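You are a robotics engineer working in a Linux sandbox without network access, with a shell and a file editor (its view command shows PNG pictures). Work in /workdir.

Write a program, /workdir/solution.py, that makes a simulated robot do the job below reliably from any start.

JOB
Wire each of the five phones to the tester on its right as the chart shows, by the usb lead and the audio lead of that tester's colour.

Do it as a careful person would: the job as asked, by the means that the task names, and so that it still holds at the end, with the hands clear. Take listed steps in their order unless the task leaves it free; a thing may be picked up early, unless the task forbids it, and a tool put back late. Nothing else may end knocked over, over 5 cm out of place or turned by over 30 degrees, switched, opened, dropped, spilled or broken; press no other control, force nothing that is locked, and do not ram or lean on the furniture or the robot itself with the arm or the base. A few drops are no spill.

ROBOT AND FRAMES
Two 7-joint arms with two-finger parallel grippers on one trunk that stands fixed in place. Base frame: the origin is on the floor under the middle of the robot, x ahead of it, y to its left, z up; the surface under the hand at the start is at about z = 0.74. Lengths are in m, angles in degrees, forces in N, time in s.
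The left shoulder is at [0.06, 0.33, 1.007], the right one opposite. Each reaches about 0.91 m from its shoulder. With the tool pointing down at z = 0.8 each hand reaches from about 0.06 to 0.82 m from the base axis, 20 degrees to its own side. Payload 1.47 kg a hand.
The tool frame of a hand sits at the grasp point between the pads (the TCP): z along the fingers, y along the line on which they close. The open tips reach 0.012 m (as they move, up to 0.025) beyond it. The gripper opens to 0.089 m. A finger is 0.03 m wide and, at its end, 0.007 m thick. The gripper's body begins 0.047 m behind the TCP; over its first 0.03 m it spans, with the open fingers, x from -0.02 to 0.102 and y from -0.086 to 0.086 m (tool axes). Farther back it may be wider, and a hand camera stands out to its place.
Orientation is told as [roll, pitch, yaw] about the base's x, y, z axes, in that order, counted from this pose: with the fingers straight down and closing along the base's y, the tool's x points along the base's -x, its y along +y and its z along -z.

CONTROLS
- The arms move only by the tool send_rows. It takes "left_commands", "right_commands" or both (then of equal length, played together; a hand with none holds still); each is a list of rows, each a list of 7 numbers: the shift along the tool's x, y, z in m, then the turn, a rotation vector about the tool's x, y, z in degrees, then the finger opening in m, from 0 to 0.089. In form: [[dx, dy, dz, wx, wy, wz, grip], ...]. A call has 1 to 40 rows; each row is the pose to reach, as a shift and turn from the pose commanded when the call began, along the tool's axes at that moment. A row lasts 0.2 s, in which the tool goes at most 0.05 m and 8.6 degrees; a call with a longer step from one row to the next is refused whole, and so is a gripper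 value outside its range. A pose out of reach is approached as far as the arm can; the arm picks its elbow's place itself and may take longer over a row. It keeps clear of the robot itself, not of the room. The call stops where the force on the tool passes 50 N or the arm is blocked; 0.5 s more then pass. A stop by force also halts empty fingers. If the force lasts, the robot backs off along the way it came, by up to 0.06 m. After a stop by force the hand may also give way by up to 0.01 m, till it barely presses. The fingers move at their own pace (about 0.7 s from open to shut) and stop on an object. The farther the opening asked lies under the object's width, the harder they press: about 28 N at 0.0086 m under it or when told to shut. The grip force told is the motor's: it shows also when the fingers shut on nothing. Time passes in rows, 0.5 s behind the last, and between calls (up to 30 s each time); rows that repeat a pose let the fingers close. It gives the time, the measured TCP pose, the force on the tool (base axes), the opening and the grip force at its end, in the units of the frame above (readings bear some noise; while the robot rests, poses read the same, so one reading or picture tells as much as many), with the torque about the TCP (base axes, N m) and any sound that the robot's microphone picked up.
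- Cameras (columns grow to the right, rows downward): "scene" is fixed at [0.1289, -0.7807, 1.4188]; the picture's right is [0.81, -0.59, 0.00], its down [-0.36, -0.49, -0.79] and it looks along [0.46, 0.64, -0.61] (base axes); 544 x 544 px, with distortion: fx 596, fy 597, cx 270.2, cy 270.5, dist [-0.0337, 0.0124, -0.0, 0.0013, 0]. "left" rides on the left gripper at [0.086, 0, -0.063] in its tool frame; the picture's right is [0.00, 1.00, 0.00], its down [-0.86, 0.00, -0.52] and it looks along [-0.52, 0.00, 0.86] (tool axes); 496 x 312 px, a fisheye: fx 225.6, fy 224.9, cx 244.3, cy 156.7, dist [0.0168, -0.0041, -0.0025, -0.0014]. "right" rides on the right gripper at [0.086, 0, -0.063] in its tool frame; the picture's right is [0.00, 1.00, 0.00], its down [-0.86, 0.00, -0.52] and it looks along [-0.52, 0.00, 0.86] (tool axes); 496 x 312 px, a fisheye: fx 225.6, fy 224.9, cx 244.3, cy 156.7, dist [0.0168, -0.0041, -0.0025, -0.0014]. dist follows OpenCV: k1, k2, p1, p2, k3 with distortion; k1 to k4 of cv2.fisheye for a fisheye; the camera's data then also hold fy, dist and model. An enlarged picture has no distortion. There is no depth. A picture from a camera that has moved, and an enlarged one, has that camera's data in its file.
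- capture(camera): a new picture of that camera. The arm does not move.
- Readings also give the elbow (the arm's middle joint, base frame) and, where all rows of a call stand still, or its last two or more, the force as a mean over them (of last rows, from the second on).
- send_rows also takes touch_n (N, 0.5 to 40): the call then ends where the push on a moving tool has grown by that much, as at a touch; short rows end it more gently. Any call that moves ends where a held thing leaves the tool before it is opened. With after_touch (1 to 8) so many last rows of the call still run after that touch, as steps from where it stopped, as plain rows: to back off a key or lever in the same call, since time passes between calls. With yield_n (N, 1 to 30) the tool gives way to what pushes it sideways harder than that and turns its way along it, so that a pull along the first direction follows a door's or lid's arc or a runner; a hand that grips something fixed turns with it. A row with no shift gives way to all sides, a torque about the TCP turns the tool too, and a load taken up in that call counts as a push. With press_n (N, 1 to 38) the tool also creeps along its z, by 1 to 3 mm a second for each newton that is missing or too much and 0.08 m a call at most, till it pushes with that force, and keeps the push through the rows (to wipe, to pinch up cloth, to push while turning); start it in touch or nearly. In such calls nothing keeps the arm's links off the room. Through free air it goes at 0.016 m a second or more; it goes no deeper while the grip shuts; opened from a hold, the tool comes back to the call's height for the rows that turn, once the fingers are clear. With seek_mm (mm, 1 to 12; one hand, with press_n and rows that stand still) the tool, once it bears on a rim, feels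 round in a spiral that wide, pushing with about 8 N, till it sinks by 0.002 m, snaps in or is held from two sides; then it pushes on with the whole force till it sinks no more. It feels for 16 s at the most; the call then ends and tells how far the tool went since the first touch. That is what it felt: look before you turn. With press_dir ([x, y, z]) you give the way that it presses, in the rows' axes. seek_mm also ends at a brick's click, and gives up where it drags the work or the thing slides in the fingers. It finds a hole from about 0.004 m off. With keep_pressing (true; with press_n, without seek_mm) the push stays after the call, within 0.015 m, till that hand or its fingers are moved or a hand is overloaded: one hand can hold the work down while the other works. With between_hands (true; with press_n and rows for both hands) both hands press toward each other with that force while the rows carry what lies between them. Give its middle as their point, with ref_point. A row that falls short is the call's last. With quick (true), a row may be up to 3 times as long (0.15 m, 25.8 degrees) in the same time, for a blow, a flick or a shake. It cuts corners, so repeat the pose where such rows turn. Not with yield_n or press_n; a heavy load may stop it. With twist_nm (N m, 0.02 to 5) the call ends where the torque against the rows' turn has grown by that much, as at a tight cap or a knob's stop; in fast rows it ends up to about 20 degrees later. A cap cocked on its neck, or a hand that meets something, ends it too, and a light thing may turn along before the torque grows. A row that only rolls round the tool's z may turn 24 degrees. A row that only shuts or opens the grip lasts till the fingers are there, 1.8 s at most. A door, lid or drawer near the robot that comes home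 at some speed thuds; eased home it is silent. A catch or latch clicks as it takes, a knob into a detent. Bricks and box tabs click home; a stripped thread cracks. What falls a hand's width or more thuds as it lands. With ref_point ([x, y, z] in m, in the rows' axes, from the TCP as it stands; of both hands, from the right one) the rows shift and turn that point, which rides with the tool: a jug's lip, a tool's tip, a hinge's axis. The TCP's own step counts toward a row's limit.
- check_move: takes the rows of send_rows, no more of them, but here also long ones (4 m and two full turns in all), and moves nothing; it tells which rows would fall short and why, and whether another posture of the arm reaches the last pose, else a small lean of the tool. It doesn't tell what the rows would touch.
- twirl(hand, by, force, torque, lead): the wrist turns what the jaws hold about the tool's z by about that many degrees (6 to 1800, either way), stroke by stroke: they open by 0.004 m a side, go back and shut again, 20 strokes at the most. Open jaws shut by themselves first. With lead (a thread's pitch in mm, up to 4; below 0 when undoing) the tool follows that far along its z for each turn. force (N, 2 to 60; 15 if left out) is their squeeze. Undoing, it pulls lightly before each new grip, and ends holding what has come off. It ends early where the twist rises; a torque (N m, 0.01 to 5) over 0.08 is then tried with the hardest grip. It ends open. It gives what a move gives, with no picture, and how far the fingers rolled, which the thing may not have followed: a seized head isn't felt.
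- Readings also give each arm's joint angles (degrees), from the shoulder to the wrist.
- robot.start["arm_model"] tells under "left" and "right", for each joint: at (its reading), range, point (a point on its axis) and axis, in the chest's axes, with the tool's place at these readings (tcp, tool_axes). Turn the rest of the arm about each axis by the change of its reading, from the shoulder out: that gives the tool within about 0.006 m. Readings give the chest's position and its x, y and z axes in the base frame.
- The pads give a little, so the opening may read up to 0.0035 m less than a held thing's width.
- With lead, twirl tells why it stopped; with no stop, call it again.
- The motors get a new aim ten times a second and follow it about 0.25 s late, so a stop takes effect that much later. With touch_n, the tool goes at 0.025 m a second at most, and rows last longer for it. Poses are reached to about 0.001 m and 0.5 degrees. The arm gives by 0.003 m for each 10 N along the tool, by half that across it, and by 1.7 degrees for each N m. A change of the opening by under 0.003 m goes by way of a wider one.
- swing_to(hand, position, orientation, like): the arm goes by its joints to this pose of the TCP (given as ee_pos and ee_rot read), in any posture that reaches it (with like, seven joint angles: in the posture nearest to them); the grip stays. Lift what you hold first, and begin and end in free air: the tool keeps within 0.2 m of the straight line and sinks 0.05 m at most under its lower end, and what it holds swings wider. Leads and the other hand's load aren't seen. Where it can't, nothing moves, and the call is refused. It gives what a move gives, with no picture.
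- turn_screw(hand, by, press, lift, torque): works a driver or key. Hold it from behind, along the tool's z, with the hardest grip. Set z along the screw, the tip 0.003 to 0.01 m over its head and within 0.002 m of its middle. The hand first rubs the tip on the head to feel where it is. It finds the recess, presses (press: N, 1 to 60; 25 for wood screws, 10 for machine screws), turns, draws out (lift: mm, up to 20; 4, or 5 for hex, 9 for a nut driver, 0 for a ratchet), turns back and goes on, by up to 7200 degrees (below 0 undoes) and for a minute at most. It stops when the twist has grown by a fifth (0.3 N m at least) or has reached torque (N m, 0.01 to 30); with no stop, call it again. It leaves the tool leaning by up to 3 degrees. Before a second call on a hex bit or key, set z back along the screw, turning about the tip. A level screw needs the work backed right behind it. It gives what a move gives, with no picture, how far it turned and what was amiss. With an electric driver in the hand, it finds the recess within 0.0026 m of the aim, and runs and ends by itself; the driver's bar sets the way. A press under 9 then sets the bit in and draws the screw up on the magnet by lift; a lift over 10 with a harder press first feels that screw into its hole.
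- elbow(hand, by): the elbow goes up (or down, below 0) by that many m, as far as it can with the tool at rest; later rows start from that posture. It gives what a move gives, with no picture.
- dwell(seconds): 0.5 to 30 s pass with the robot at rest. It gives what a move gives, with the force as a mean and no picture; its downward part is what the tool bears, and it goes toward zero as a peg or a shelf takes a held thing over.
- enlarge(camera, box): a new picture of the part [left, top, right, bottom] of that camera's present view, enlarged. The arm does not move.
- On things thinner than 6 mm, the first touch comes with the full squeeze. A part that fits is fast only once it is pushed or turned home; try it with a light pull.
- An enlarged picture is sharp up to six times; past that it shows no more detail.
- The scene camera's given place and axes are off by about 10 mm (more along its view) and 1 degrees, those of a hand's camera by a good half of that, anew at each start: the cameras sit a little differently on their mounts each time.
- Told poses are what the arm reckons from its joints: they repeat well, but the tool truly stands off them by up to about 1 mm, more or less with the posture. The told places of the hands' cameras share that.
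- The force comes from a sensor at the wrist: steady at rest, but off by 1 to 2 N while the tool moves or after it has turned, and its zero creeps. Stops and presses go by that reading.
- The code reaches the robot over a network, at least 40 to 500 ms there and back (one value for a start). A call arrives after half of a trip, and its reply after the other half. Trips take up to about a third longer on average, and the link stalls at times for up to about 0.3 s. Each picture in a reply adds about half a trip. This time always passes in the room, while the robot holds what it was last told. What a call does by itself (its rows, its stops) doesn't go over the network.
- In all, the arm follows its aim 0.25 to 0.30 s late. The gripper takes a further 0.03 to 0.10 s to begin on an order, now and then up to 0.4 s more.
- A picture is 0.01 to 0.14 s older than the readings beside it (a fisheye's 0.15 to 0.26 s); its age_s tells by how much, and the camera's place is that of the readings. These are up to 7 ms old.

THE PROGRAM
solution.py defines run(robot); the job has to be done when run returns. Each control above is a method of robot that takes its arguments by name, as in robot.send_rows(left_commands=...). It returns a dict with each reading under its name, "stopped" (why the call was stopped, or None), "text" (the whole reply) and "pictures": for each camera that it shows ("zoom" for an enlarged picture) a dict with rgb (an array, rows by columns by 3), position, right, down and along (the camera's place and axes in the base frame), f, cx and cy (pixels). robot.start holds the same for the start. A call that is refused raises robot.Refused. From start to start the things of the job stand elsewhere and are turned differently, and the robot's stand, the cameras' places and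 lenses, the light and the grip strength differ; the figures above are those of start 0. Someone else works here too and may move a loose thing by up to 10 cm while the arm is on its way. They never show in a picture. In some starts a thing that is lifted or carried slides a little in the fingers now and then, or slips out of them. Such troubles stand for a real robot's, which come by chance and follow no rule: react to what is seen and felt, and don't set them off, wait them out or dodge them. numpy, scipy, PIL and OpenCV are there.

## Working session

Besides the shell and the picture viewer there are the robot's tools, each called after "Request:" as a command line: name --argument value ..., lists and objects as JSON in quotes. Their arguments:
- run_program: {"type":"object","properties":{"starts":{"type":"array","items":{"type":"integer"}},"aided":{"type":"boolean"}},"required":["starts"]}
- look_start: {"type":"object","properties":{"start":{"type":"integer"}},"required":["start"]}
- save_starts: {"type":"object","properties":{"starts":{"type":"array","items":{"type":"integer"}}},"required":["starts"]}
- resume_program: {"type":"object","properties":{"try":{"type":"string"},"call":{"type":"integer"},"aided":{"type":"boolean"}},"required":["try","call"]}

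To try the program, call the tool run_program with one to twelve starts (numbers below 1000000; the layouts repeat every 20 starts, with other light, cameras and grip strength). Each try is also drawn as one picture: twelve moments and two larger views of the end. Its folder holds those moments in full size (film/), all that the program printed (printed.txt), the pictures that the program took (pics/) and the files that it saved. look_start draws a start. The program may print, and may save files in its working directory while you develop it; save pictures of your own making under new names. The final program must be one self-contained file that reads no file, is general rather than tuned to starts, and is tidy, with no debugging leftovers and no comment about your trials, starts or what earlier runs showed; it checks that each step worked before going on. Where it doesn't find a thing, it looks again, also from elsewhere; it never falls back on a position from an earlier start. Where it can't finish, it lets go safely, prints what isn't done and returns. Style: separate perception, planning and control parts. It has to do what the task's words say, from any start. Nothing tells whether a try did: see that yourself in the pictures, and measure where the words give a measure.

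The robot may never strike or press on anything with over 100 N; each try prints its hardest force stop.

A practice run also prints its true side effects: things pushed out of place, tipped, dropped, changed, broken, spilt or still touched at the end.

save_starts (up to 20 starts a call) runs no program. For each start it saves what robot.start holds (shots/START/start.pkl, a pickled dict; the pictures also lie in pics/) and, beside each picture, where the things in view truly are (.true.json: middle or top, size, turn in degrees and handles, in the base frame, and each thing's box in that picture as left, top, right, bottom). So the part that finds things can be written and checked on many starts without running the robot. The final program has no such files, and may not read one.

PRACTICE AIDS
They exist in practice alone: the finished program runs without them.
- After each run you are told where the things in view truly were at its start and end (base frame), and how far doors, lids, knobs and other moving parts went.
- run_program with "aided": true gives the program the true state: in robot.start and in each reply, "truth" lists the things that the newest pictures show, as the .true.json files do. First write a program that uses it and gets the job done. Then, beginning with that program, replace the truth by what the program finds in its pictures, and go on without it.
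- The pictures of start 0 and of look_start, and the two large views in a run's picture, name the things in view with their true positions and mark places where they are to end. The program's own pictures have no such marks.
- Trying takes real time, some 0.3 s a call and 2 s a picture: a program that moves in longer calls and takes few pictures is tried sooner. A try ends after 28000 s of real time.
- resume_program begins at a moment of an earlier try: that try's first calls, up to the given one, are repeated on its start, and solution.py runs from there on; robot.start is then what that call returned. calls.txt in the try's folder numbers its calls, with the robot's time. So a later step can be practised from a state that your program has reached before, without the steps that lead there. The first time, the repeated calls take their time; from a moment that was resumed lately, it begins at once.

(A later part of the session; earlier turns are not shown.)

```bash
cd /workdir; ls; ls src dev runs | head -100; wc -l src/*.py; cat src/00_head.py src/10_view.py
```

```text
dev
pics
runs
shots
solution.py
src
src_v1
start0
tmp
dev:
an.py
e2.py
e3.py
e4.py
e5.py
e6.py
e7.py
geo.py
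hl.sh
ik.py
ld.py
main1.py
mk.sh
mont.py
sh.py
showclose.py
sv.py
t.py
t_cal.py
t_per.py
t_plan.py
tail.py
xlib.py

runs:
002_start0
003_start0
004_start0
005_start0
006_start0
007_start0
008_start0
009_start11
009_start19
009_start2
009_start7
010_start0
011_start1
011_start11
011_start12
011_start16
011_start3
011_start7

src:
00_head.py
10_view.py
20_rack.py
30_leads.py
40_plan.py
50_control.py
60_skills.py
  139 src/00_head.py
  122 src/10_view.py
  116 src/20_rack.py
  274 src/30_leads.py
  280 src/40_plan.py
  184 src/50_control.py
  285 src/60_skills.py
 1400 total
"""Wires five phones to their testers with the usb and audio leads of each tester's colour.

Each lead is lifted by its bend, which frees it from the others, and laid down in front of its
station; then its plugs are picked up one by one and pushed home. The file has four parts:
the model of the things, perception, planning and control; run() at the end ties them together.

Lengths are in m and angles in radians. Once the rack of stations is found, all places are told
in its frame: the origin lies on the table under the middle of the sockets' face, the first axis
points into the sockets, the second to the left and the third up. A place on the table is a
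complex number, ahead + 1j * left, so that multiplying by heading(angle) turns it.
"""
from collections import defaultdict
from dataclasses import dataclass, field, replace
from functools import reduce
from itertools import combinations, product

import cv2
import numpy as np
from scipy import ndimage
from scipy.optimize import least_squares
from scipy.spatial.transform import Rotation

# ======================================================================================
# Model: the robot and the things of the job
# ======================================================================================

MM = 0.001
DEG = np.pi / 180
UP = np.array([0.0, 0.0, 1.0])

SIDES = {"left": 1, "right": -1}
TOOL_DOWN = np.diag([-1.0, 1.0, -1.0])
FINGER_REACH = 0.026        # from the TCP to the tips of nearly shut fingers
FINGER_HALF_WIDTH = 0.015
FINGER_THICKNESS = 0.007
WIDE_OPEN = 0.089
NOMINAL_TABLE_Z = 0.74

PAINTS = {"red": (3, 0.68), "yellow": (48, 0.75), "green": (129, 0.52), "blue": (220, 0.66), "purple": (270, 0.54)}
COLOURS = list(PAINTS)      # each paint is told by its hue in degrees and its saturation

CABLE_LENGTH = 0.32
CABLE_RADIUS = 0.0015
RELIEF_LENGTH = 0.009       # of the sleeve between a plug's body and its cable
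BODY_HEIGHT = 0.0076


@dataclass(frozen=True)
class PlugShape:
    width: float
    length: float
    pin_length: float
    mouth: tuple            # half the width and half the height of its socket's mouth


PLUGS = {
    "small": PlugShape(0.0122, 0.0225, 0.007, (0.00475, 0.00185)),
    "wide": PlugShape(0.0158, 0.026, 0.009, (0.00655, 0.00285)),
    "audio": PlugShape(0.0095, 0.0225, 0.014, (0.0023, 0.0023)),
}

# For each lead: the device, the kind of plug and the offset to the left of the station's middle.
WIRING = {
    "usb": (("phone", "small", 0.0323), ("tester", "wide", -0.0265)),
    "audio": (("phone", "audio", 0.0584), ("tester", "audio", -0.0584)),
}
SOCKET_HEIGHT = 0.0358
SOCKET_RIM = 0.0007
STATION_PITCH = 0.158
PLATE_FRONT = -0.009        # the rack's base plate stands out in front of the face
TESTER_OFFSET, TESTER_WIDTH, TESTER_LENGTH, TESTER_TOP = -0.0425, 0.064, 0.115, 0.049


@dataclass(frozen=True)
class Socket:
    colour: str
    lead: str
    device: str
    kind: str
    left: float

    @property
    def key(self):
        return self.colour, self.lead

    @property
    def point(self):
        return above(1j * self.left, SOCKET_HEIGHT)

    def __str__(self):
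        return f"{self.colour} {self.lead} lead into the {self.device}"


def sockets_of(colours):
    """All sockets of a rack whose testers have these colours from left to right."""
    return [Socket(colour, lead, device, kind, ((len(colours) - 1) / 2 - index) * STATION_PITCH + offset)
            for index, colour in enumerate(colours)
            for lead, ends in WIRING.items() for device, kind, offset in ends]


@dataclass(frozen=True)
class Frame:
    """A level frame, given by its origin and yaw in the robot's base frame."""
    origin: np.ndarray
    yaw: float = 0.0

    def to_base(self, points):
        return self.origin + np.asarray(points, float) @ turn(yaw=self.yaw).T

    def from_base(self, points):
        return (np.asarray(points, float) - self.origin) @ turn(yaw=self.yaw)


def heading(angle):
    return np.exp(1j * np.asarray(angle))


def wrap(angle):
    return (angle + np.pi) % (2 * np.pi) - np.pi


def turn(roll=0.0, pitch=0.0, yaw=0.0):
    return Rotation.from_euler("xyz", [roll, pitch, yaw]).as_matrix()


def lattice(aheads, lefts):
    """All places with one of these distances ahead and one of these to the left."""
    return (np.reshape(aheads, (-1, 1)) + 1j * np.asarray(lefts)).ravel()


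def above(places, height):
    """The points at that height over places on the table."""
    return np.stack(np.broadcast_arrays(np.real(places), np.imag(places), height), axis=-1)


def under(point):
    return complex(point[0], point[1])


# ======================================================================================
# Perception: pictures
# ======================================================================================

class View:
    """A picture with its camera's pose in some frame, corrected by the error of the camera's mount."""

    def __init__(self, picture, frame, mount_error):
        self.picture = picture
        self.rgb = picture["rgb"]
        told = np.stack([picture["right"], picture["down"], picture["along"]], axis=1)
        self.position = frame.from_base(picture["position"] + told @ mount_error[:3])
        self.axes = turn(yaw=-frame.yaw) @ told @ Rotation.from_rotvec(mount_error[3:]).as_matrix()

    def project(self, points):
        picture = self.picture
        x, y, z = np.moveaxis((np.asarray(points) - self.position) @ self.axes, -1, 0)
        if picture.get("model") == "fisheye":
            radius = np.hypot(x, y) + 1e-12
            angle = np.arctan2(radius, z)
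            scale = angle * np.polyval([*picture["dist"][::-1], 1.0], angle ** 2) / radius
        else:
            scale = 1 / np.maximum(z, 1e-6)
        return np.stack([picture["f"] * x * scale + picture["cx"],
                         picture.get("fy", picture["f"]) * y * scale + picture["cy"]], axis=-1)

    def shows(self, points, margin=1):
        pixels = self.project(points)
        size = np.array(self.rgb.shape[1::-1])
        return np.all((pixels >= margin) & (pixels <= size - 1 - margin), axis=-1)

    def sample(self, points, images):
        """The values of images that lie like the picture, at a two-dimensional array of points."""
        pixels = self.project(points).astype(np.float32)
        return np.stack([cv2.remap(image, pixels, None, cv2.INTER_LINEAR) for image in images])


def colour_strengths(rgb):
    """For each of the five colours, the share of each pixel that it covers."""
    image = rgb.astype(np.float32)
    some = image[::4, ::4].reshape(-1, 3)
    top = some.max(axis=1)
    grey = some[(np.ptp(some, axis=1) < 0.25 * top) & (top > 70) & (top < 250)]
    if len(grey) > 50:
        cast = np.median(grey, axis=0)
        image *= cast.mean() / cast
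    hue, saturation, value = cv2.split(cv2.cvtColor(image, cv2.COLOR_RGB2HSV))
    strengths = []
    for own_hue, own_saturation in PAINTS.values():
        gap = np.abs(hue - own_hue)
        chroma = np.clip((27 - np.minimum(gap, 360 - gap)) / 10, 0, 1) * saturation * value
        vivid = np.clip((chroma / (value + 10) / own_saturation - 0.2) / 0.62, 0, 1)
        strengths.append(np.maximum(cv2.dilate(vivid, disc(2)) * chroma / (cv2.dilate(chroma, disc(2)) + 1), vivid ** 2))
    return np.stack(strengths)


def disc(radius):
    return cv2.getStructuringElement(cv2.MORPH_ELLIPSE, (2 * radius + 1, 2 * radius + 1))


class Grid:
    """Square cells that cover a level rectangle; images on it have rows ahead and columns to the left."""

    def __init__(self, low, high, cell):
        self.low, self.cell = low, cell
        self.places = np.arange(low.real, high.real, cell)[:, None] + 1j * np.arange(low.imag, high.imag, cell)
        self.shape = self.places.shape

    def cells(self, length):
        return max(1, round(length / self.cell))

    def pixels(self, places):
        offsets = (np.ravel(places) - self.low) / self.cell
        return np.column_stack([offsets.imag, offsets.real]).astype(np.float32)

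    def read(self, image, places):
        """The image's values at places on the table, 0 outside of it."""
        count = np.size(places)
        block = np.resize(self.pixels(places), (count // 256 + 1, 256, 2))
        return cv2.remap(image, block, None, cv2.INTER_LINEAR).ravel()[:count].reshape(np.shape(places))

    def stroke(self, places, width):
        """A mask of the line through these places."""
        mask = np.zeros(self.shape, np.uint8)
        cv2.polylines(mask, [np.round(self.pixels(places)).astype(np.int32)], False, 1, self.cells(width))
        return mask > 0


class Patch:
    """The colours of thin things in a level plane, as one enlarged view shows them, seen from above."""

    def __init__(self, view, grid, height):
        self.grid = grid
        self.eye, self.eye_height = under(view.position), view.position[2] - height
        corners = self.eye + lattice([0, 0.1], [0, 0.1]) * heading(np.angle(under(view.axes[:, 2])))
        mapping = cv2.getPerspectiveTransform(np.float32(view.project(above(corners, height))), grid.pixels(corners))
        self.seen, *strengths = (cv2.warpPerspective(image, mapping, grid.shape[::-1]) for image in
                                 [np.ones(view.rgb.shape[:2], np.float32), *colour_strengths(view.rgb)])
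        size = tuple(count // grid.cells(0.004) for count in grid.shape[::-1])
        known = cv2.resize(self.seen, size, interpolation=cv2.INTER_AREA) > 0.99
        self.strengths = [self.without_ground(strength, known) for strength in strengths]

    @staticmethod
    def without_ground(strength, known):
        """Takes away what belongs to broad coloured areas, such as mats."""
        coarse = cv2.resize(strength, known.shape[::-1], interpolation=cv2.INTER_AREA)
        lowest = cv2.erode(np.where(known, coarse, 1), np.ones((9, 9), np.uint8))
        ground = cv2.dilate(np.where(known, lowest, 0), np.ones((11, 11), np.uint8))
        ground = cv2.resize(np.minimum(ground, 0.6), strength.shape[::-1])
        return np.maximum(strength - ground, 0) / (1 - ground)

    def slant(self, place):
        """How far a thing at this place seems to shift for each unit of its height."""
        return (place - self.eye) / self.eye_height


def own_and_other(strengths, colour):
    """The strength of one colour, and that of the strongest other one."""
    others = list(strengths)
    return others.pop(COLOURS.index(colour)), reduce(np.maximum, others)
```

```bash
cd /workdir; cat src/20_rack.py
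```

```text
# ======================================================================================
# Perception: the rack and its sockets
# ======================================================================================

def find_testers(view):
    """Lists (colour, middle of the front edge) of what looks like a tester's top: a patch of its
    colour and size that ends sharply at the far end and on the side away from the camera."""
    grid = Grid(0.3 - 0.7j, 1.05 + 0.7j, 2 * MM)
    length, width, band = grid.cells(TESTER_LENGTH), grid.cells(TESTER_WIDTH), 4
    on_the_left = grid.places.imag > view.position[1]
    found = []
    for colour, strength in zip(COLOURS, view.sample(above(grid.places, TESTER_TOP), colour_strengths(view.rgb))):
        top = cv2.morphologyEx(strength, cv2.MORPH_CLOSE, disc(7))
        beyond = np.roll(cv2.blur(top, (width, band)), -(length + band) // 2, axis=0)
        strip = cv2.blur(top, (band, length))
        beside = np.where(on_the_left, *(np.roll(strip, way * (width + band) // 2, axis=1) for way in (-1, 1)))
        score = cv2.blur(top, (width, length)) - beyond - beside
        peaks = (score > 0.45) & (score == ndimage.maximum_filter(score, 41))
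        found += [(colour, place - TESTER_LENGTH / 2) for place in grid.places[peaks]]
    return found


def find_rack(views):
    """The rack's rough frame and its testers' colours from left to right, or None if they are not
    all seen in a row. The views are told in a frame on the table under the robot."""
    testers = [tester for view in views for tester in find_testers(view)]
    best, best_votes = None, 0
    for _, anchor in testers:
        slots = {}
        for colour, place in testers:
            shift = place - anchor
            slot = round(shift.imag / STATION_PITCH)
            if abs(shift.imag - slot * STATION_PITCH) < 0.03 and abs(shift.real) < 0.02 + 0.1 * abs(shift.imag):
                slots.setdefault((-slot, colour), []).append(place)
        order = sorted(slots)
        whole = (sorted(colour for _, colour in order) == sorted(COLOURS)
                 and np.all(np.diff([slot for slot, _ in order]) == 1))
        votes = sum(map(len, slots.values()))
        if whole and votes > best_votes:
            places = np.array([np.mean(slots[key]) for key in order])
            yaw = np.median([np.angle(one - other) for one, other in combinations(places, 2)]) - np.pi / 2
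            middle = places.mean() - 1j * TESTER_OFFSET * heading(yaw)
            best = Frame(above(middle, NOMINAL_TABLE_Z), yaw), [colour for _, colour in order]
            best_votes = votes
    return best


def mouth_outline(kind, grown):
    """Offsets, left + 1j * up, round a socket's mouth, that far outside of it."""
    half_width, half_height = PLUGS[kind].mouth
    if kind == "audio":
        return (half_width + grown) * heading(np.linspace(0, 2 * np.pi, 24, endpoint=False))
    steps = np.linspace(-0.85, 0.85, 6)
    return np.concatenate([lattice(steps * half_width, [-half_height - grown, half_height + grown]),
                           lattice([-half_width - grown, half_width + grown], steps * half_height)])


def find_socket(view, socket, reach, least_contrast=0.25):
    """The middle of a dark mouth in a light rim within reach of the socket's place, or None."""
    if not view.shows(socket.point, margin=10):
        return None
    cell = 0.15 * MM if reach < 0.008 else 0.25 * MM
    span, pad = round(reach / cell), round(0.008 / cell)
    steps = np.arange(-span - pad, span + pad + 1) * cell
    points = socket.point + np.stack(np.meshgrid(0.0, steps, steps, indexing="ij"), axis=-1)[0]
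    face = view.sample(points, [view.rgb.astype(np.float32).mean(axis=2)])[0]
    face = np.log(cv2.GaussianBlur(face, (0, 0), 1) + 12)

    def along_outline(grown):
        shifts = mouth_outline(socket.kind, grown) / cell + pad * (1 + 1j)
        return np.stack([face[round(shift.real):, round(shift.imag):][:2 * span + 1, :2 * span + 1] for shift in shifts])

    rises = np.tanh((along_outline(SOCKET_RIM / 2) - along_outline(-0.6 * SOCKET_RIM)) / 0.5)
    score = cv2.GaussianBlur(rises.mean(axis=0) - 0.5 * rises.std(axis=0), (0, 0), 1)
    peak = np.unravel_index(np.argmax(score), score.shape)
    if score[peak] < least_contrast:
        return None
    weights = np.clip(score - 0.8 * score[peak], 0, None)
    labels, _ = ndimage.label(weights > 0)
    middle = np.array(ndimage.center_of_mass(weights * (labels == labels[peak])))
    return socket.point + np.append(0, (middle - span) * cell)


def adjust(rack, sightings):
    """Fits the rack's frame and the cameras' mount errors to sightings (side, picture, socket, pixel).
    The hands may disagree a little about where the rack is, so each gets its own frame."""
    def unpack(values):
        return {side: (Frame(rack.origin + values[:3] + own[6:], rack.yaw + values[3]), own[:6])
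                for side, own in zip(SIDES, values[4:].reshape(2, 9))}

    def misfits(values):
        fitted = unpack(values)
        seen = [(View(picture, *fitted[side]).project(socket.point) - pixel) / (0.003 * picture["f"])
                for side, picture, socket, pixel in sightings]
        return np.concatenate([*seen, values / doubts])

    doubts = np.array([0.03, 0.03, 2 * MM, 0.05] + 2 * ([5 * MM] * 3 + [0.5 * DEG] * 3 + [0.7 * MM] * 3))
    return unpack(least_squares(misfits, np.zeros(len(doubts)), x_scale=doubts, loss="soft_l1", f_scale=1.5).x)


def calibrate(rack, shots):
    """Each hand's frame and mount error from shots (side, picture, sockets in it), or None if too few
    sockets are seen."""
    fitted = {side: (rack, np.zeros(6)) for side in SIDES}
    for reach in (0.016, 0.005):
        sightings = []
        for side, picture, sockets in shots:
            view = View(picture, *fitted[side])
            found = [(socket, find_socket(view, socket, reach)) for socket in sockets]
            sightings += [(side, picture, socket, view.project(place)) for socket, place in found if place is not None]
        if any(sum(sighting[0] == side for sighting in sightings) < 12 for side in SIDES):
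            return None
        fitted = adjust(rack, sightings)
    return fitted
```

```bash
cd /workdir; cat src/30_leads.py
```

```text
# ======================================================================================
# Perception: plugs and cables
# ======================================================================================

TRACE_STEP = 4 * MM


@dataclass(eq=False)
class Plug:
    """A plug's body as seen: its middle on the table, the way that it points and its size."""
    colour: str
    middle: complex
    yaw: float
    length: float
    width: float
    misfit: float = 0.0

    def at(self, offsets):
        return self.middle + offsets * heading(self.yaw)

    @property
    def front(self):
        return self.at(self.length / 2)

    @property
    def tail(self):
        return self.at(-self.length / 2 - RELIEF_LENGTH)

    def unlikeness(self, kind):
        """How badly its size fits that kind, lying flat or on its side, in mm."""
        shape = PLUGS[kind]
        across = min(abs(self.width - shape.width), abs(self.width - BODY_HEIGHT) + 1.5 * MM)
        return (across + 0.4 * abs(self.length - shape.length)) / MM

    @property
    def kind(self):
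        return min(PLUGS, key=self.unlikeness)

    def body_mask(self, grid, margin):
        reach = (self.length - self.width) / 2 + 2 * MM
        return (grid.stroke([self.at(-reach), self.at(reach)], self.width + 2 * margin)
                | grid.stroke([self.tail, self.middle], 5 * MM + 2 * margin))

    def pin_mask(self, grid):
        shape = PLUGS[self.kind]
        return grid.stroke([self.middle, self.at(self.length / 2 + shape.pin_length - shape.mouth[0])], 2 * shape.mouth[0])


def outside_of_plug(offsets, length, width, slant):
    """How far offsets lie outside of the outline of a rounded body and its sleeve, seen at a slant."""
    ahead, left = offsets.real, np.abs(offsets.imag)
    sweep = slant * BODY_HEIGHT / 3
    normal = 1j * heading(np.angle(slant))
    body = reduce(np.maximum, [np.abs(ahead) - length / 2 - abs(sweep.real), left - width / 2 - abs(sweep.imag),
                               np.abs((offsets / normal).real) - abs(normal.real) * length / 2 - abs(normal.imag) * width / 2])
    radius = np.interp(ahead, [-length / 2 - RELIEF_LENGTH, -length / 2], [2 * MM, 2.8 * MM])
    return np.minimum(body, np.maximum(left - radius * np.hypot(1, slant.imag), ahead))


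def fit_plug(patch, guess):
    """Fits the outline of a plug to its colour in the patch. Other cables may cover it or lie beside it."""
    window = Grid(-0.021 - 0.014j, 0.022 + 0.0141j, 0.7 * MM)
    places = guess.at(window.places)
    own, other = own_and_other([patch.grid.read(strength, places) for strength in patch.strengths], guess.colour)
    trusted = np.maximum(1 - 2 * cv2.dilate(other, disc(1)), 0) * patch.grid.read(patch.seen, places)
    slant = patch.slant(guess.middle) / heading(guess.yaw)

    def misfits(values, softness):
        outside = outside_of_plug((window.places - under(values)) / heading(values[2]), *values[3:], slant)
        gap = own - (0.5 - 0.5 * np.tanh(outside / softness))
        weights = trusted / (1 + (gap > 0) * np.square(np.square(np.maximum(outside, 0) / (2.5 * softness))))
        return np.append(gap * weights, (values[3:] - [0.023, 0.012]) / (4 * MM))

    values = np.array([0, 0, 0, guess.length, guess.width])
    for softness in (1.3 * MM, 0.7 * MM):
        fit = least_squares(misfits, values, x_scale=[MM, MM, 0.1, MM, MM], args=(softness,), max_nfev=10, ftol=3e-3)
        values = fit.x
    inside = outside_of_plug((window.places - under(values)) / heading(values[2]), *values[3:], slant) < 0
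    misfit = np.sqrt(2 * fit.cost / (trusted[inside].sum() + 1)) + 0.3 * (1 - np.sum(own[inside]) / (inside.sum() + 1))
    return Plug(guess.colour, guess.at(under(values)), wrap(guess.yaw + values[2]), *values[3:], misfit)


def plug_guesses(grid, strengths, colour):
    """Rough plugs, the likeliest first: thick spots of a colour with a cable behind and none around."""
    own, other = own_and_other(strengths, colour)
    other = cv2.dilate(other, disc(grid.cells(1 * MM)))
    bridged = np.maximum(own, np.minimum(cv2.morphologyEx(own, cv2.MORPH_CLOSE, disc(grid.cells(3.5 * MM))), other))
    thickness = cv2.distanceTransform((bridged > 0.5).astype(np.uint8), cv2.DIST_L2, 3) * grid.cell
    stride = grid.cells(1.6 * MM)
    middles = grid.places[::stride, ::stride][thickness[::stride, ::stride] > 3.1 * MM]
    middles = middles[::1 + len(middles) // 800]
    if not len(middles):
        return []
    maybe_own = np.maximum(bridged, 0.6 * other)
    yaws, widths = np.arange(0, 2 * np.pi, 12 * DEG), (0.0095, 0.015)
    aheads, sides = np.array([-9, -4.5, 0, 4.5, 9]) * MM, np.array([-1, 1])
    scores = []
    for width in widths:
        parts = [(1.0, maybe_own, lattice(aheads, sides * (width / 2 - 1.5 * MM))),
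                 (0.5, maybe_own, lattice([-0.016, -0.019, -0.022], [0])),
                 (-0.5, own, lattice(aheads, sides * (width / 2 + 4 * MM))),
                 (-0.4, own, lattice([0.0175], [-0.003, 0, 0.003])),
                 (-0.3, own, lattice([-0.019], sides * 0.006))]
        scores.append(sum(weight * grid.read(image, middles[:, None, None] + np.outer(heading(yaws), offsets)).mean(axis=-1)
                          for weight, image, offsets in parts))
    scores, guesses = np.array(scores), []
    while scores.max() > 0.9 and len(guesses) < 8:
        which, where, way = np.unravel_index(np.argmax(scores), scores.shape)
        guesses.append(Plug(colour, middles[where], yaws[way], 0.023, widths[which]))
        offsets = (middles - middles[where]) / heading(yaws[way])
        scores[:, (np.abs(offsets.real) < 0.018) & (np.abs(offsets.imag) < 0.008)] = 0
    return guesses


def trace_cable(grid, ridge, start, yaw, ends=()):
    """Follows a cable from a start by a beam search. For each plug of ends that a cable of the right
    length can reach, and under None for the best open path, gives (share of it seen, path)."""
    turns = np.array([0, -6, 6, -14, 14, -26, 26]) * DEG
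    places, ways, scores = np.array([start]), heading([yaw]), np.zeros(1)
    history, results = [], {}

    def path_to(index):
        path = []
        for earlier, parents in reversed(history):
            path.append(earlier[index])
            index = parents[index]
        return np.array([start, *path[::-1]])

    for count in range(1, round(1.08 * CABLE_LENGTH / TRACE_STEP) + 1):
        ways = ways[:, None] * heading(turns)
        gains = grid.read(ridge, places[:, None, None] + ways[..., None] * [TRACE_STEP / 2, TRACE_STEP]).mean(axis=-1)
        scores = (scores[:, None] + gains - 1.2 * turns ** 2).ravel()
        places, ways = (places[:, None] + TRACE_STEP * ways).ravel(), ways.ravel()
        order = np.argsort(-scores)
        cells = np.round(places / (2.5 * MM))
        keys = 1e6 * cells.real + 1e2 * cells.imag + np.round(np.angle(ways) / (15 * DEG))
        kept = order[np.sort(np.unique(keys[order], return_index=True)[1])[:200]]
        places, ways, scores = places[kept], ways[kept], scores[kept]
        history.append((places, kept // len(turns)))
        length = count * TRACE_STEP
        if count == round(0.8 * CABLE_LENGTH / TRACE_STEP):
            results[None] = scores[0] / count, path_to(0)
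        for end in ends if length > 0.82 * CABLE_LENGTH else []:
            misses = np.abs((places - end.tail) / (3 * MM)) ** 2 + np.abs((ways - heading(end.yaw)) / 0.5) ** 2
            shares = (scores - misses - ((length - CABLE_LENGTH) / 0.015) ** 2) / count
            if shares.max() > results.get(end, (0.5,))[0]:
                results[end] = shares.max(), path_to(shares.argmax())
    return results


@dataclass(eq=False)
class Lead:
    """A lead that is not yet fully plugged in, with the loose plug seen for each of its open sockets."""
    colour: str
    name: str
    sockets: list
    plugs: list             # None where a plug is not seen
    path: np.ndarray        # of its cable from a loose end on, in even steps; None if it is not seen
    whole: bool             # whether the path leads all the way from plug to plug
    skipped: float = 0.0    # the length of cable between that end and the path's first point

    @property
    def key(self):
        return self.colour, self.name

    @property
    def seen_plugs(self):
        return [plug for plug in self.plugs if plug]

    def legs(self, index):
        """The lengths of cable before and behind a point of the path."""
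        before = self.skipped + index * TRACE_STEP
        return before, ((len(self.path) - 1) * TRACE_STEP if self.whole else CABLE_LENGTH) - before


class Table:
    """What some views show of the leads on the table."""

    def __init__(self, views, grid, height=BODY_HEIGHT / 2):
        self.grid = grid
        self.patches = [Patch(view, grid, height) for view in views]
        self.strengths = np.zeros((len(COLOURS), *grid.shape), np.float32)
        nearest = np.full(grid.shape, np.inf)
        for patch in self.patches:
            aside = np.abs(grid.places[0].imag - patch.eye.imag)
            better = (cv2.erode(patch.seen, disc(3)) > 0.99) & (aside < nearest)
            np.copyto(self.strengths, patch.strengths, where=better)
            np.copyto(nearest, aside, where=better)
        self.found = {}

    def plugs(self, colour):
        """The loose plugs of a colour."""
        if colour not in self.found:
            plugs = []
            for guess in plug_guesses(self.grid, self.strengths, colour):
                corners = guess.at(lattice([-0.022, 0.018], [-0.012, 0.012]))
                plug = fit_plug(max(self.patches, key=lambda patch: self.grid.read(patch.seen, corners).sum()
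                                    - abs(patch.slant(guess.middle))), guess)
                is_new = all(abs(plug.middle - other.middle) > 7 * MM for other in plugs)
                if is_new and plug.misfit < 0.45 and plug.unlikeness(plug.kind) < 4:
                    plugs.append(plug)
            self.found[colour] = plugs
        return self.found[colour]

    def ridge(self, colour):
        """High along the middle of that colour's cables, and fair where another colour may hide them."""
        own, other = own_and_other(self.strengths, colour)
        return cv2.GaussianBlur(np.maximum(own, 0.55 * other), (0, 0), 0.7 * MM / self.grid.cell)

    def leads(self, colour, sockets, seated):
        """The leads of a colour that have open sockets; the plugs seen are shared out by size and cable."""
        groups = [group for name in WIRING
                  if (group := [socket for socket in sockets if socket.key == (colour, name) and socket not in seated])]
        if not groups:
            return []
        plugs, ridge = self.plugs(colour)[:6], self.ridge(colour)
        traces = {plug: trace_cable(self.grid, ridge, plug.tail, plug.yaw + np.pi, set(plugs) - {plug}) for plug in plugs}

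        def readings(sockets):
            for ends in product([None, *plugs], repeat=len(sockets)):
                seen = [plug for plug in ends if plug]
                if len(set(seen)) < len(seen):
                    continue
                links = [traces[one][other] for one in seen for other in seen if other in traces[one]]
                share, path = max(links or [traces[plug][None] for plug in seen] or [(0.6, None)], key=lambda link: link[0])
                cost = 25 * (0.8 - share) + sum(plug.unlikeness(socket.kind) + 3 * plug.misfit if plug else 8
                                                for plug, socket in zip(ends, sockets))
                if len(seen) == 2:
                    cost += 4 * (not links) + 0.5 * (seen[0].middle.imag < seen[1].middle.imag)
                yield cost, Lead(colour, sockets[0].lead, sockets, list(ends), path, bool(links))

        def shares_no_plug(choice):
            seen = [plug for _, lead in choice for plug in lead.seen_plugs]
            return len(set(seen)) == len(seen)

        choices = filter(shares_no_plug, product(*(list(readings(group)) for group in groups)))
        leads = [lead for _, lead in min(choices, key=lambda choice: sum(cost for cost, _ in choice))]
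        return [lead if lead.seen_plugs else self.followed_from_rack(lead, sockets) for lead in leads]

    def followed_from_rack(self, lead, sockets):
        """A lead of which no loose plug is seen, with the path of the cable that hangs from one of its sockets."""
        ridge, traces = self.ridge(lead.colour), []
        for socket in (socket for socket in sockets if socket.key == lead.key):
            tail = complex(-PLUGS[socket.kind].length - RELIEF_LENGTH, socket.left)
            slant = min((patch.slant(tail) for patch in self.patches), key=abs)
            traces.append(trace_cable(self.grid, ridge, tail + slant * (SOCKET_HEIGHT - BODY_HEIGHT / 2), np.pi)[None])
        share, path = max(traces, key=lambda trace: trace[0])
        if share < 0.55:
            return lead
        return replace(lead, path=path[::-1], skipped=CABLE_LENGTH - (len(path) - 1) * TRACE_STEP)


def find_cable_again(table, colour, piece):
    """The small shift at which a piece of cable shows in another view, or None."""
    shifts = lattice(*[np.arange(-0.008, 0.0081, 0.0005)] * 2)
    shares = table.grid.read(table.ridge(colour), shifts[:, None] + piece).mean(axis=1) - 8 * np.abs(shifts)
    return shifts[shares.argmax()] if shares.max() > 0.62 else None


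def plug_near(view, socket, front):
    """The socket's plug as seen where it points at the rack with the front of its body at about that point."""
    shape = PLUGS[socket.kind]
    guess = Plug(socket.colour, under(front) - shape.length / 2, 0.0, shape.length, shape.width)
    low, high = guess.at(-0.03 - 0.02j), guess.at(0.03 + 0.02j)
    return fit_plug(Patch(view, Grid(low, complex(min(high.real, -3 * MM), high.imag), 0.3 * MM), front[2]), guess)


def looks_seated(view, socket):
    plug = plug_near(view, socket, socket.point)
    rear = complex(-PLUGS[socket.kind].length, socket.left)
    log('seat', socket, cmm(plug.at(-plug.length / 2) - rear), 'yaw %.1f %.1fx%.1f m%.2f' % (plug.yaw / DEG, plug.length * 1e3, plug.width * 1e3, plug.misfit))  #DBG
    return abs(plug.at(-plug.length / 2) - rear) < 4 * MM and plug.width > 6 * MM and plug.misfit < 0.6
```

```bash
cd /workdir; cat src/40_plan.py
```

```text
# ======================================================================================
# Planning: reach
# ======================================================================================

SHOULDER = np.array([0.06, 0.33, 1.007])
WRIST_HEIGHT, WRIST_OFFSET, ARM_REACH = 0.273, 0.076, 0.618


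def pose_at(place, height, yaw=0.0, pitch=0.0, roll=0.0):
    return np.array([place.real, place.imag, height, roll, pitch, yaw], float)


def own_yaw(side, yaw):
    """That yaw, counted within the range through which this hand's wrist can turn."""
    middle = SIDES[side] * 120 * DEG
    return middle + wrap(yaw - middle)


def wrist_yaw(side, frame, plug):
    """The hand's yaw for taking a plug, or None if the wrist cannot turn near enough to it.
    The farther out to its own side a hand is, the less it can turn outwards."""
    sign = SIDES[side]
    outmost = max(-50 + 92 * sign * frame.to_base(above(plug.middle, 0))[1], -30) * DEG
    inward = sign * own_yaw(side, plug.yaw)
    return sign * max(inward, outmost) if outmost - 15 * DEG < inward < 100 * DEG else None


def nearer_side(frame, places):
    return "left" if frame.to_base(above(np.mean(places), 0))[1] > 0 else "right"


def lean_to_reach(side, frame, places):
    """The least pitch with which a hand that faces the rack reaches these places, or None."""
    shoulder = frame.from_base(SHOULDER * [1, SIDES[side], 1])
    for pitch in np.arange(0, -13, -1) * DEG:
        arms = above(places, SOCKET_HEIGHT) + WRIST_HEIGHT * turn(pitch=pitch) @ UP - shoulder
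        if np.all(np.hypot(np.hypot(*arms.T[:2]) - WRIST_OFFSET, arms.T[2]) < ARM_REACH):
            return pitch
    return None


# ======================================================================================
# Planning: grasps
# ======================================================================================

GRASP_BACK = 0.018          # from a plug body's front to the middle of the fingers


@dataclass
class Grasp:
    """Where the finger tips go down, along which way the thing lies between them, and how open they are."""
    place: complex
    yaw: float
    opening: float

    def footprint(self):
        half = self.opening / 2 + FINGER_THICKNESS
        offsets = lattice(np.linspace(-FINGER_HALF_WIDTH, FINGER_HALF_WIDTH, 13), np.linspace(-half, half, 13))
        return self.place + offsets * heading(self.yaw)


class Room:
    """How far each place on the table is from the nearest thing in the way."""

    def __init__(self, table, seated, plugs=(), path=None, colour=None):
        """The plugs and the path of cable of that colour are about to be taken, and not in the way."""
        grid = self.grid = table.grid
        taken = table.strengths > 0.4
        for plug in plugs:
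            behind = grid.stroke([plug.tail, plug.tail - 0.012 * heading(plug.yaw)], 8 * MM)
            taken[COLOURS.index(plug.colour)] &= ~(plug.body_mask(grid, 2.5 * MM) | behind)
        if path is not None:
            taken[COLOURS.index(colour)] &= ~grid.stroke(path, 8 * MM)
        taken = taken.any(axis=0) | (grid.places.real > PLATE_FRONT)
        for plug in (plug for found in table.found.values() for plug in found if plug not in plugs):
            taken |= plug.pin_mask(grid)
        for socket in seated:
            shape = PLUGS[socket.kind]
            taken |= grid.stroke(lattice([0, shape.width / 2 - shape.length], [socket.left]), shape.width)
            taken |= grid.stroke(lattice([0, -0.05], [socket.left]), 4 * MM)
        self.distances = cv2.distanceTransform((~taken).astype(np.uint8), cv2.DIST_L2, 3) * np.float32(grid.cell)

    def at(self, places):
        return self.grid.read(self.distances, places)

    def crowding(self, places, wanted):
        """From 0 where all the places (last axis) have the room wanted, to 1 where one has none."""
        return np.square(1 - np.minimum(self.at(places).min(axis=-1) / wanted, 1))


def plug_grasp(plug, room):
    """A grasp of a plug's body whose fingers meet nothing else, or None."""
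    for back, margin in product([GRASP_BACK, GRASP_BACK + 4 * MM], [4.5 * MM, 3 * MM, 2 * MM]):
        grasp = Grasp(plug.at(plug.length / 2 - back), plug.yaw, max(PLUGS[plug.kind].width, plug.width) + 2 * margin)
        if room.at(grasp.footprint()).min() > 1 * MM:
            return grasp
    return None


def cable_grasps(path, room):
    """Yields (index, grasp, cost) for grasps at the points of a cable's path; their yaws point along it."""
    for index in range(4, len(path) - 4):
        held = path[index - 4:index + 5]
        rest = path[np.abs(np.arange(len(path)) - index) > 10]
        for skew in np.array([0, -15, 15]) * DEG:
            yaw = np.angle(held[-1] - held[0]) + skew
            lefts = ((held - path[index]) / heading(yaw)).imag
            grasp = Grasp(path[index] + 0.5j * (lefts.min() + lefts.max()) * heading(yaw), yaw, np.ptp(lefts) + 0.010)
            footprint = grasp.footprint()
            blocked = np.mean((room.at(footprint) < 1.5 * MM) | (np.abs(footprint[:, None] - rest).min(axis=1) < 3 * MM))
            yield index, grasp, 2 * abs(skew) + 2 * room.crowding(footprint, 5 * MM) + 8 * (blocked > 0) + 40 * blocked


def crossings_over(table, lead):
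    """How many other cables lie across a lead."""
    count = len(lead.path)
    places = np.interp(np.arange(0, count - 1, 0.25), range(count), lead.path)
    own, other = own_and_other([table.grid.read(strength, places) for strength in table.strengths], lead.colour)
    return ndimage.label((other > 0.5) & (own < 0.4))[1]


# ======================================================================================
# Planning: the next step
# ======================================================================================

LANDING_GAP = 0.081         # between the plugs of a lead that is laid down by its bend
STEPS_PER_LEAD = 16
QUARTER_CIRCLE = np.linspace(0, np.pi / 2, 7)


@dataclass
class Relay:
    """Lift a lead by its cable till its loose plugs hang, and lay it down with them pointing at the rack."""
    side: str
    lead: Lead
    grasp: Grasp
    piece: np.ndarray       # of the cable's path round the grasp
    landing: complex        # where the plugs are to lie
    hang: float             # how far they hang below the fingers
    lift_off: complex       # where the fingers are as the plugs leave the table,
    touch_down: complex     # as they meet it again,
    rest: complex           # and as they let go
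    last_yaw: float

    def way_up(self, start):
        lift = [pose_at(self.lift_off + (start - self.lift_off) * np.cos(angle), self.hang * np.sin(angle), self.grasp.yaw)
                for angle in QUARTER_CIRCLE[1:]]
        height = 1.25 * self.hang
        return [*lift, pose_at(self.lift_off, height, self.grasp.yaw), pose_at(self.touch_down, height, self.last_yaw)]

    def way_down(self):
        return [pose_at(self.touch_down + (self.rest - self.touch_down) * np.sin(angle),
                        max(self.hang * np.cos(angle), 0.012), self.last_yaw) for angle in QUARTER_CIRCLE]


@dataclass
class PlugIn:
    """Take loose plugs of a lead, one after the other, to their sockets."""
    side: str
    lead: Lead
    pairs: list             # of a plug and its socket


@dataclass
class Record:
    """What has been tried with one lead."""
    steps: int = 0
    setbacks: int = 0       # since it was last laid down or plugged in
    landings: list = field(default_factory=list)
    failed_grasps: list = field(default_factory=list)


class Planner:
    """Keeps count of what is done and what was tried, and picks the next step from a look at the table."""

    def __init__(self, sockets, frame):
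        self.sockets, self.frame = sockets, frame
        self.seated = set()
        self.records = defaultdict(Record)

    @property
    def open_sockets(self):
        return [socket for socket in self.sockets if socket not in self.seated]

    def note_seated(self, socket):
        self.seated.add(socket)
        self.records[socket.key].setbacks = 0

    def note(self, step, worked):
        record = self.records[step.lead.key]
        record.steps += 1
        record.setbacks = 0 if worked else record.setbacks + 1
        if isinstance(step, Relay) and worked:
            record.landings.append(step.landing)
        elif isinstance(step, Relay):
            record.failed_grasps.append(step.grasp.place)

    def next_step(self, table):
        """The most promising step, or None."""
        leads = [lead for colour in COLOURS for lead in table.leads(colour, self.sockets, self.seated)
                 if lead.path is not None and self.records[lead.key].steps < STEPS_PER_LEAD]
        log('leads', [(l.colour[0] + l.name[0], [p and (cmm(p.middle), round(p.yaw / DEG)) for p in l.plugs], l.whole) for l in leads if self.records[l.key].steps or not l.whole])  #DBG
        for lead in leads:
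            step = self.plug_in(table, lead)
            if step:
                return step
        offers = [self.relay(table, lead) for lead in leads]
        log('offers', [(round(float(c), 1), s.lead.colour[0] + s.lead.name[0]) for c, s in sorted(offers, key=lambda o: o[0])])  #DBG
        return min(offers, key=lambda offer: offer[0])[1] if offers else None

    def plug_in(self, table, lead):
        """A lead is plugged in once it has been laid down so that both plugs are easy to take;
        after some tries, one will do."""
        record = self.records[lead.key]
        half_done = len(lead.sockets) == 1
        if record.setbacks >= 2 or not (half_done or record.landings):
            return None
        side = nearer_side(self.frame, [1j * socket.left for socket in lead.sockets])
        pairs = [(plug, socket) for plug, socket in zip(lead.plugs, lead.sockets)
                 if plug and abs(plug.middle - 1j * socket.left) < (0.25 if half_done else 0.14)
                 and lean_to_reach(side, self.frame, [plug.middle]) is not None
                 and wrist_yaw(side, self.frame, plug) is not None
                 and plug_grasp(plug, Room(table, self.seated, [plug]))]
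        if len(pairs) < (1 if half_done or len(record.landings) >= 3 else 2):
            return None
        if np.mean([socket.left - plug.middle.imag for plug, socket in pairs]) < 0:
            pairs.reverse()
        return PlugIn(side, lead, pairs)

    def relay(self, table, lead):
        """The cost and the step of laying a lead afresh: by its bend, or from near the plug if only one is loose."""
        record = self.records[lead.key]
        both_loose = len(lead.sockets) == 2
        room = Room(table, self.seated, lead.seen_plugs, lead.path, lead.colour)

        def full_cost(offer):
            index, grasp, cost = offer
            before, behind = lead.legs(index)
            cost += 50 * abs(before - behind) if both_loose else 60 * abs(before - 0.045) + 30 * (before > 0.12)
            return cost + sum(4 * np.exp(-abs((grasp.place - failed) / 0.01) ** 2) for failed in record.failed_grasps)

        offer = min(cable_grasps(lead.path, room), key=full_cost)
        index, grasp, _ = offer
        before, behind = lead.legs(index)
        landing_cost, landing = self.landing(lead, room)
        if both_loose:
            inside = lead.path[max(index - 16, 0):index + 17].mean() - grasp.place
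            last_yaw = -np.copysign(np.pi / 2, (inside / heading(grasp.yaw)).imag)
            ends = np.mean([plug.middle for plug in lead.seen_plugs] or [grasp.place])
            hang, lift_off = max(before, behind) + 0.015, complex(np.clip(ends.real, -0.24, -0.2), ends.imag)
            touch_down = landing + 0.019
            rest = complex(max(touch_down.real - hang, -0.27), landing.imag)
        else:
            hang, last_yaw, rest = before + 0.03, np.pi, landing - before - 0.021
            lift_off = touch_down = landing - 0.03

        side = nearer_side(self.frame, [grasp.place, landing])
        sign = SIDES[side]
        yaw = sign * (15 * DEG + (sign * grasp.yaw - 15 * DEG) % np.pi)
        last_yaw = sign * ((sign * (last_yaw + yaw - grasp.yaw) + 0.1) % (2 * np.pi) - 0.1)
        step = Relay(side, lead, replace(grasp, yaw=yaw), lead.path[max(index - 8, 0):index + 9],
                     landing, hang, lift_off, touch_down, rest, last_yaw)

        usb_waits = lead.name != "usb" and any(socket.key == (lead.colour, "usb") for socket in self.open_sockets)
        doubts = 1.5 * crossings_over(table, lead) + 3 * (both_loose and not lead.whole) + 8 * (not lead.seen_plugs)
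        return full_cost(offer) + landing_cost + doubts + 6 * usb_waits + record.steps + 2 * record.setbacks, step

    def landing(self, lead, room):
        """The cost and the place of the best landing for the loose plugs before a lead's station."""
        station = np.mean([socket.left for socket in self.sockets if socket.key == lead.key])
        places = lattice(np.arange(-0.12, -0.049, 0.005), station + np.arange(-0.072, 0.073, 0.003))
        costs = np.abs((places - (1j * station - 0.06)) / 0.05) ** 2
        for left in [LANDING_GAP / 2, -LANDING_GAP / 2] if len(lead.sockets) == 2 else [0]:
            costs += 20 * room.crowding(places[:, None] + lattice(np.arange(-0.024, 0.021, 0.004), [left]), 0.028)
            costs += 2 * room.crowding(places[:, None] + lattice(np.arange(-0.05, 0.03, 0.005), [left]), 0.012)
        for earlier in self.records[lead.key].landings:
            costs += 3 * np.exp(-np.abs((places - earlier) / 0.012) ** 2)
        return costs.min(), places[costs.argmin()]
```

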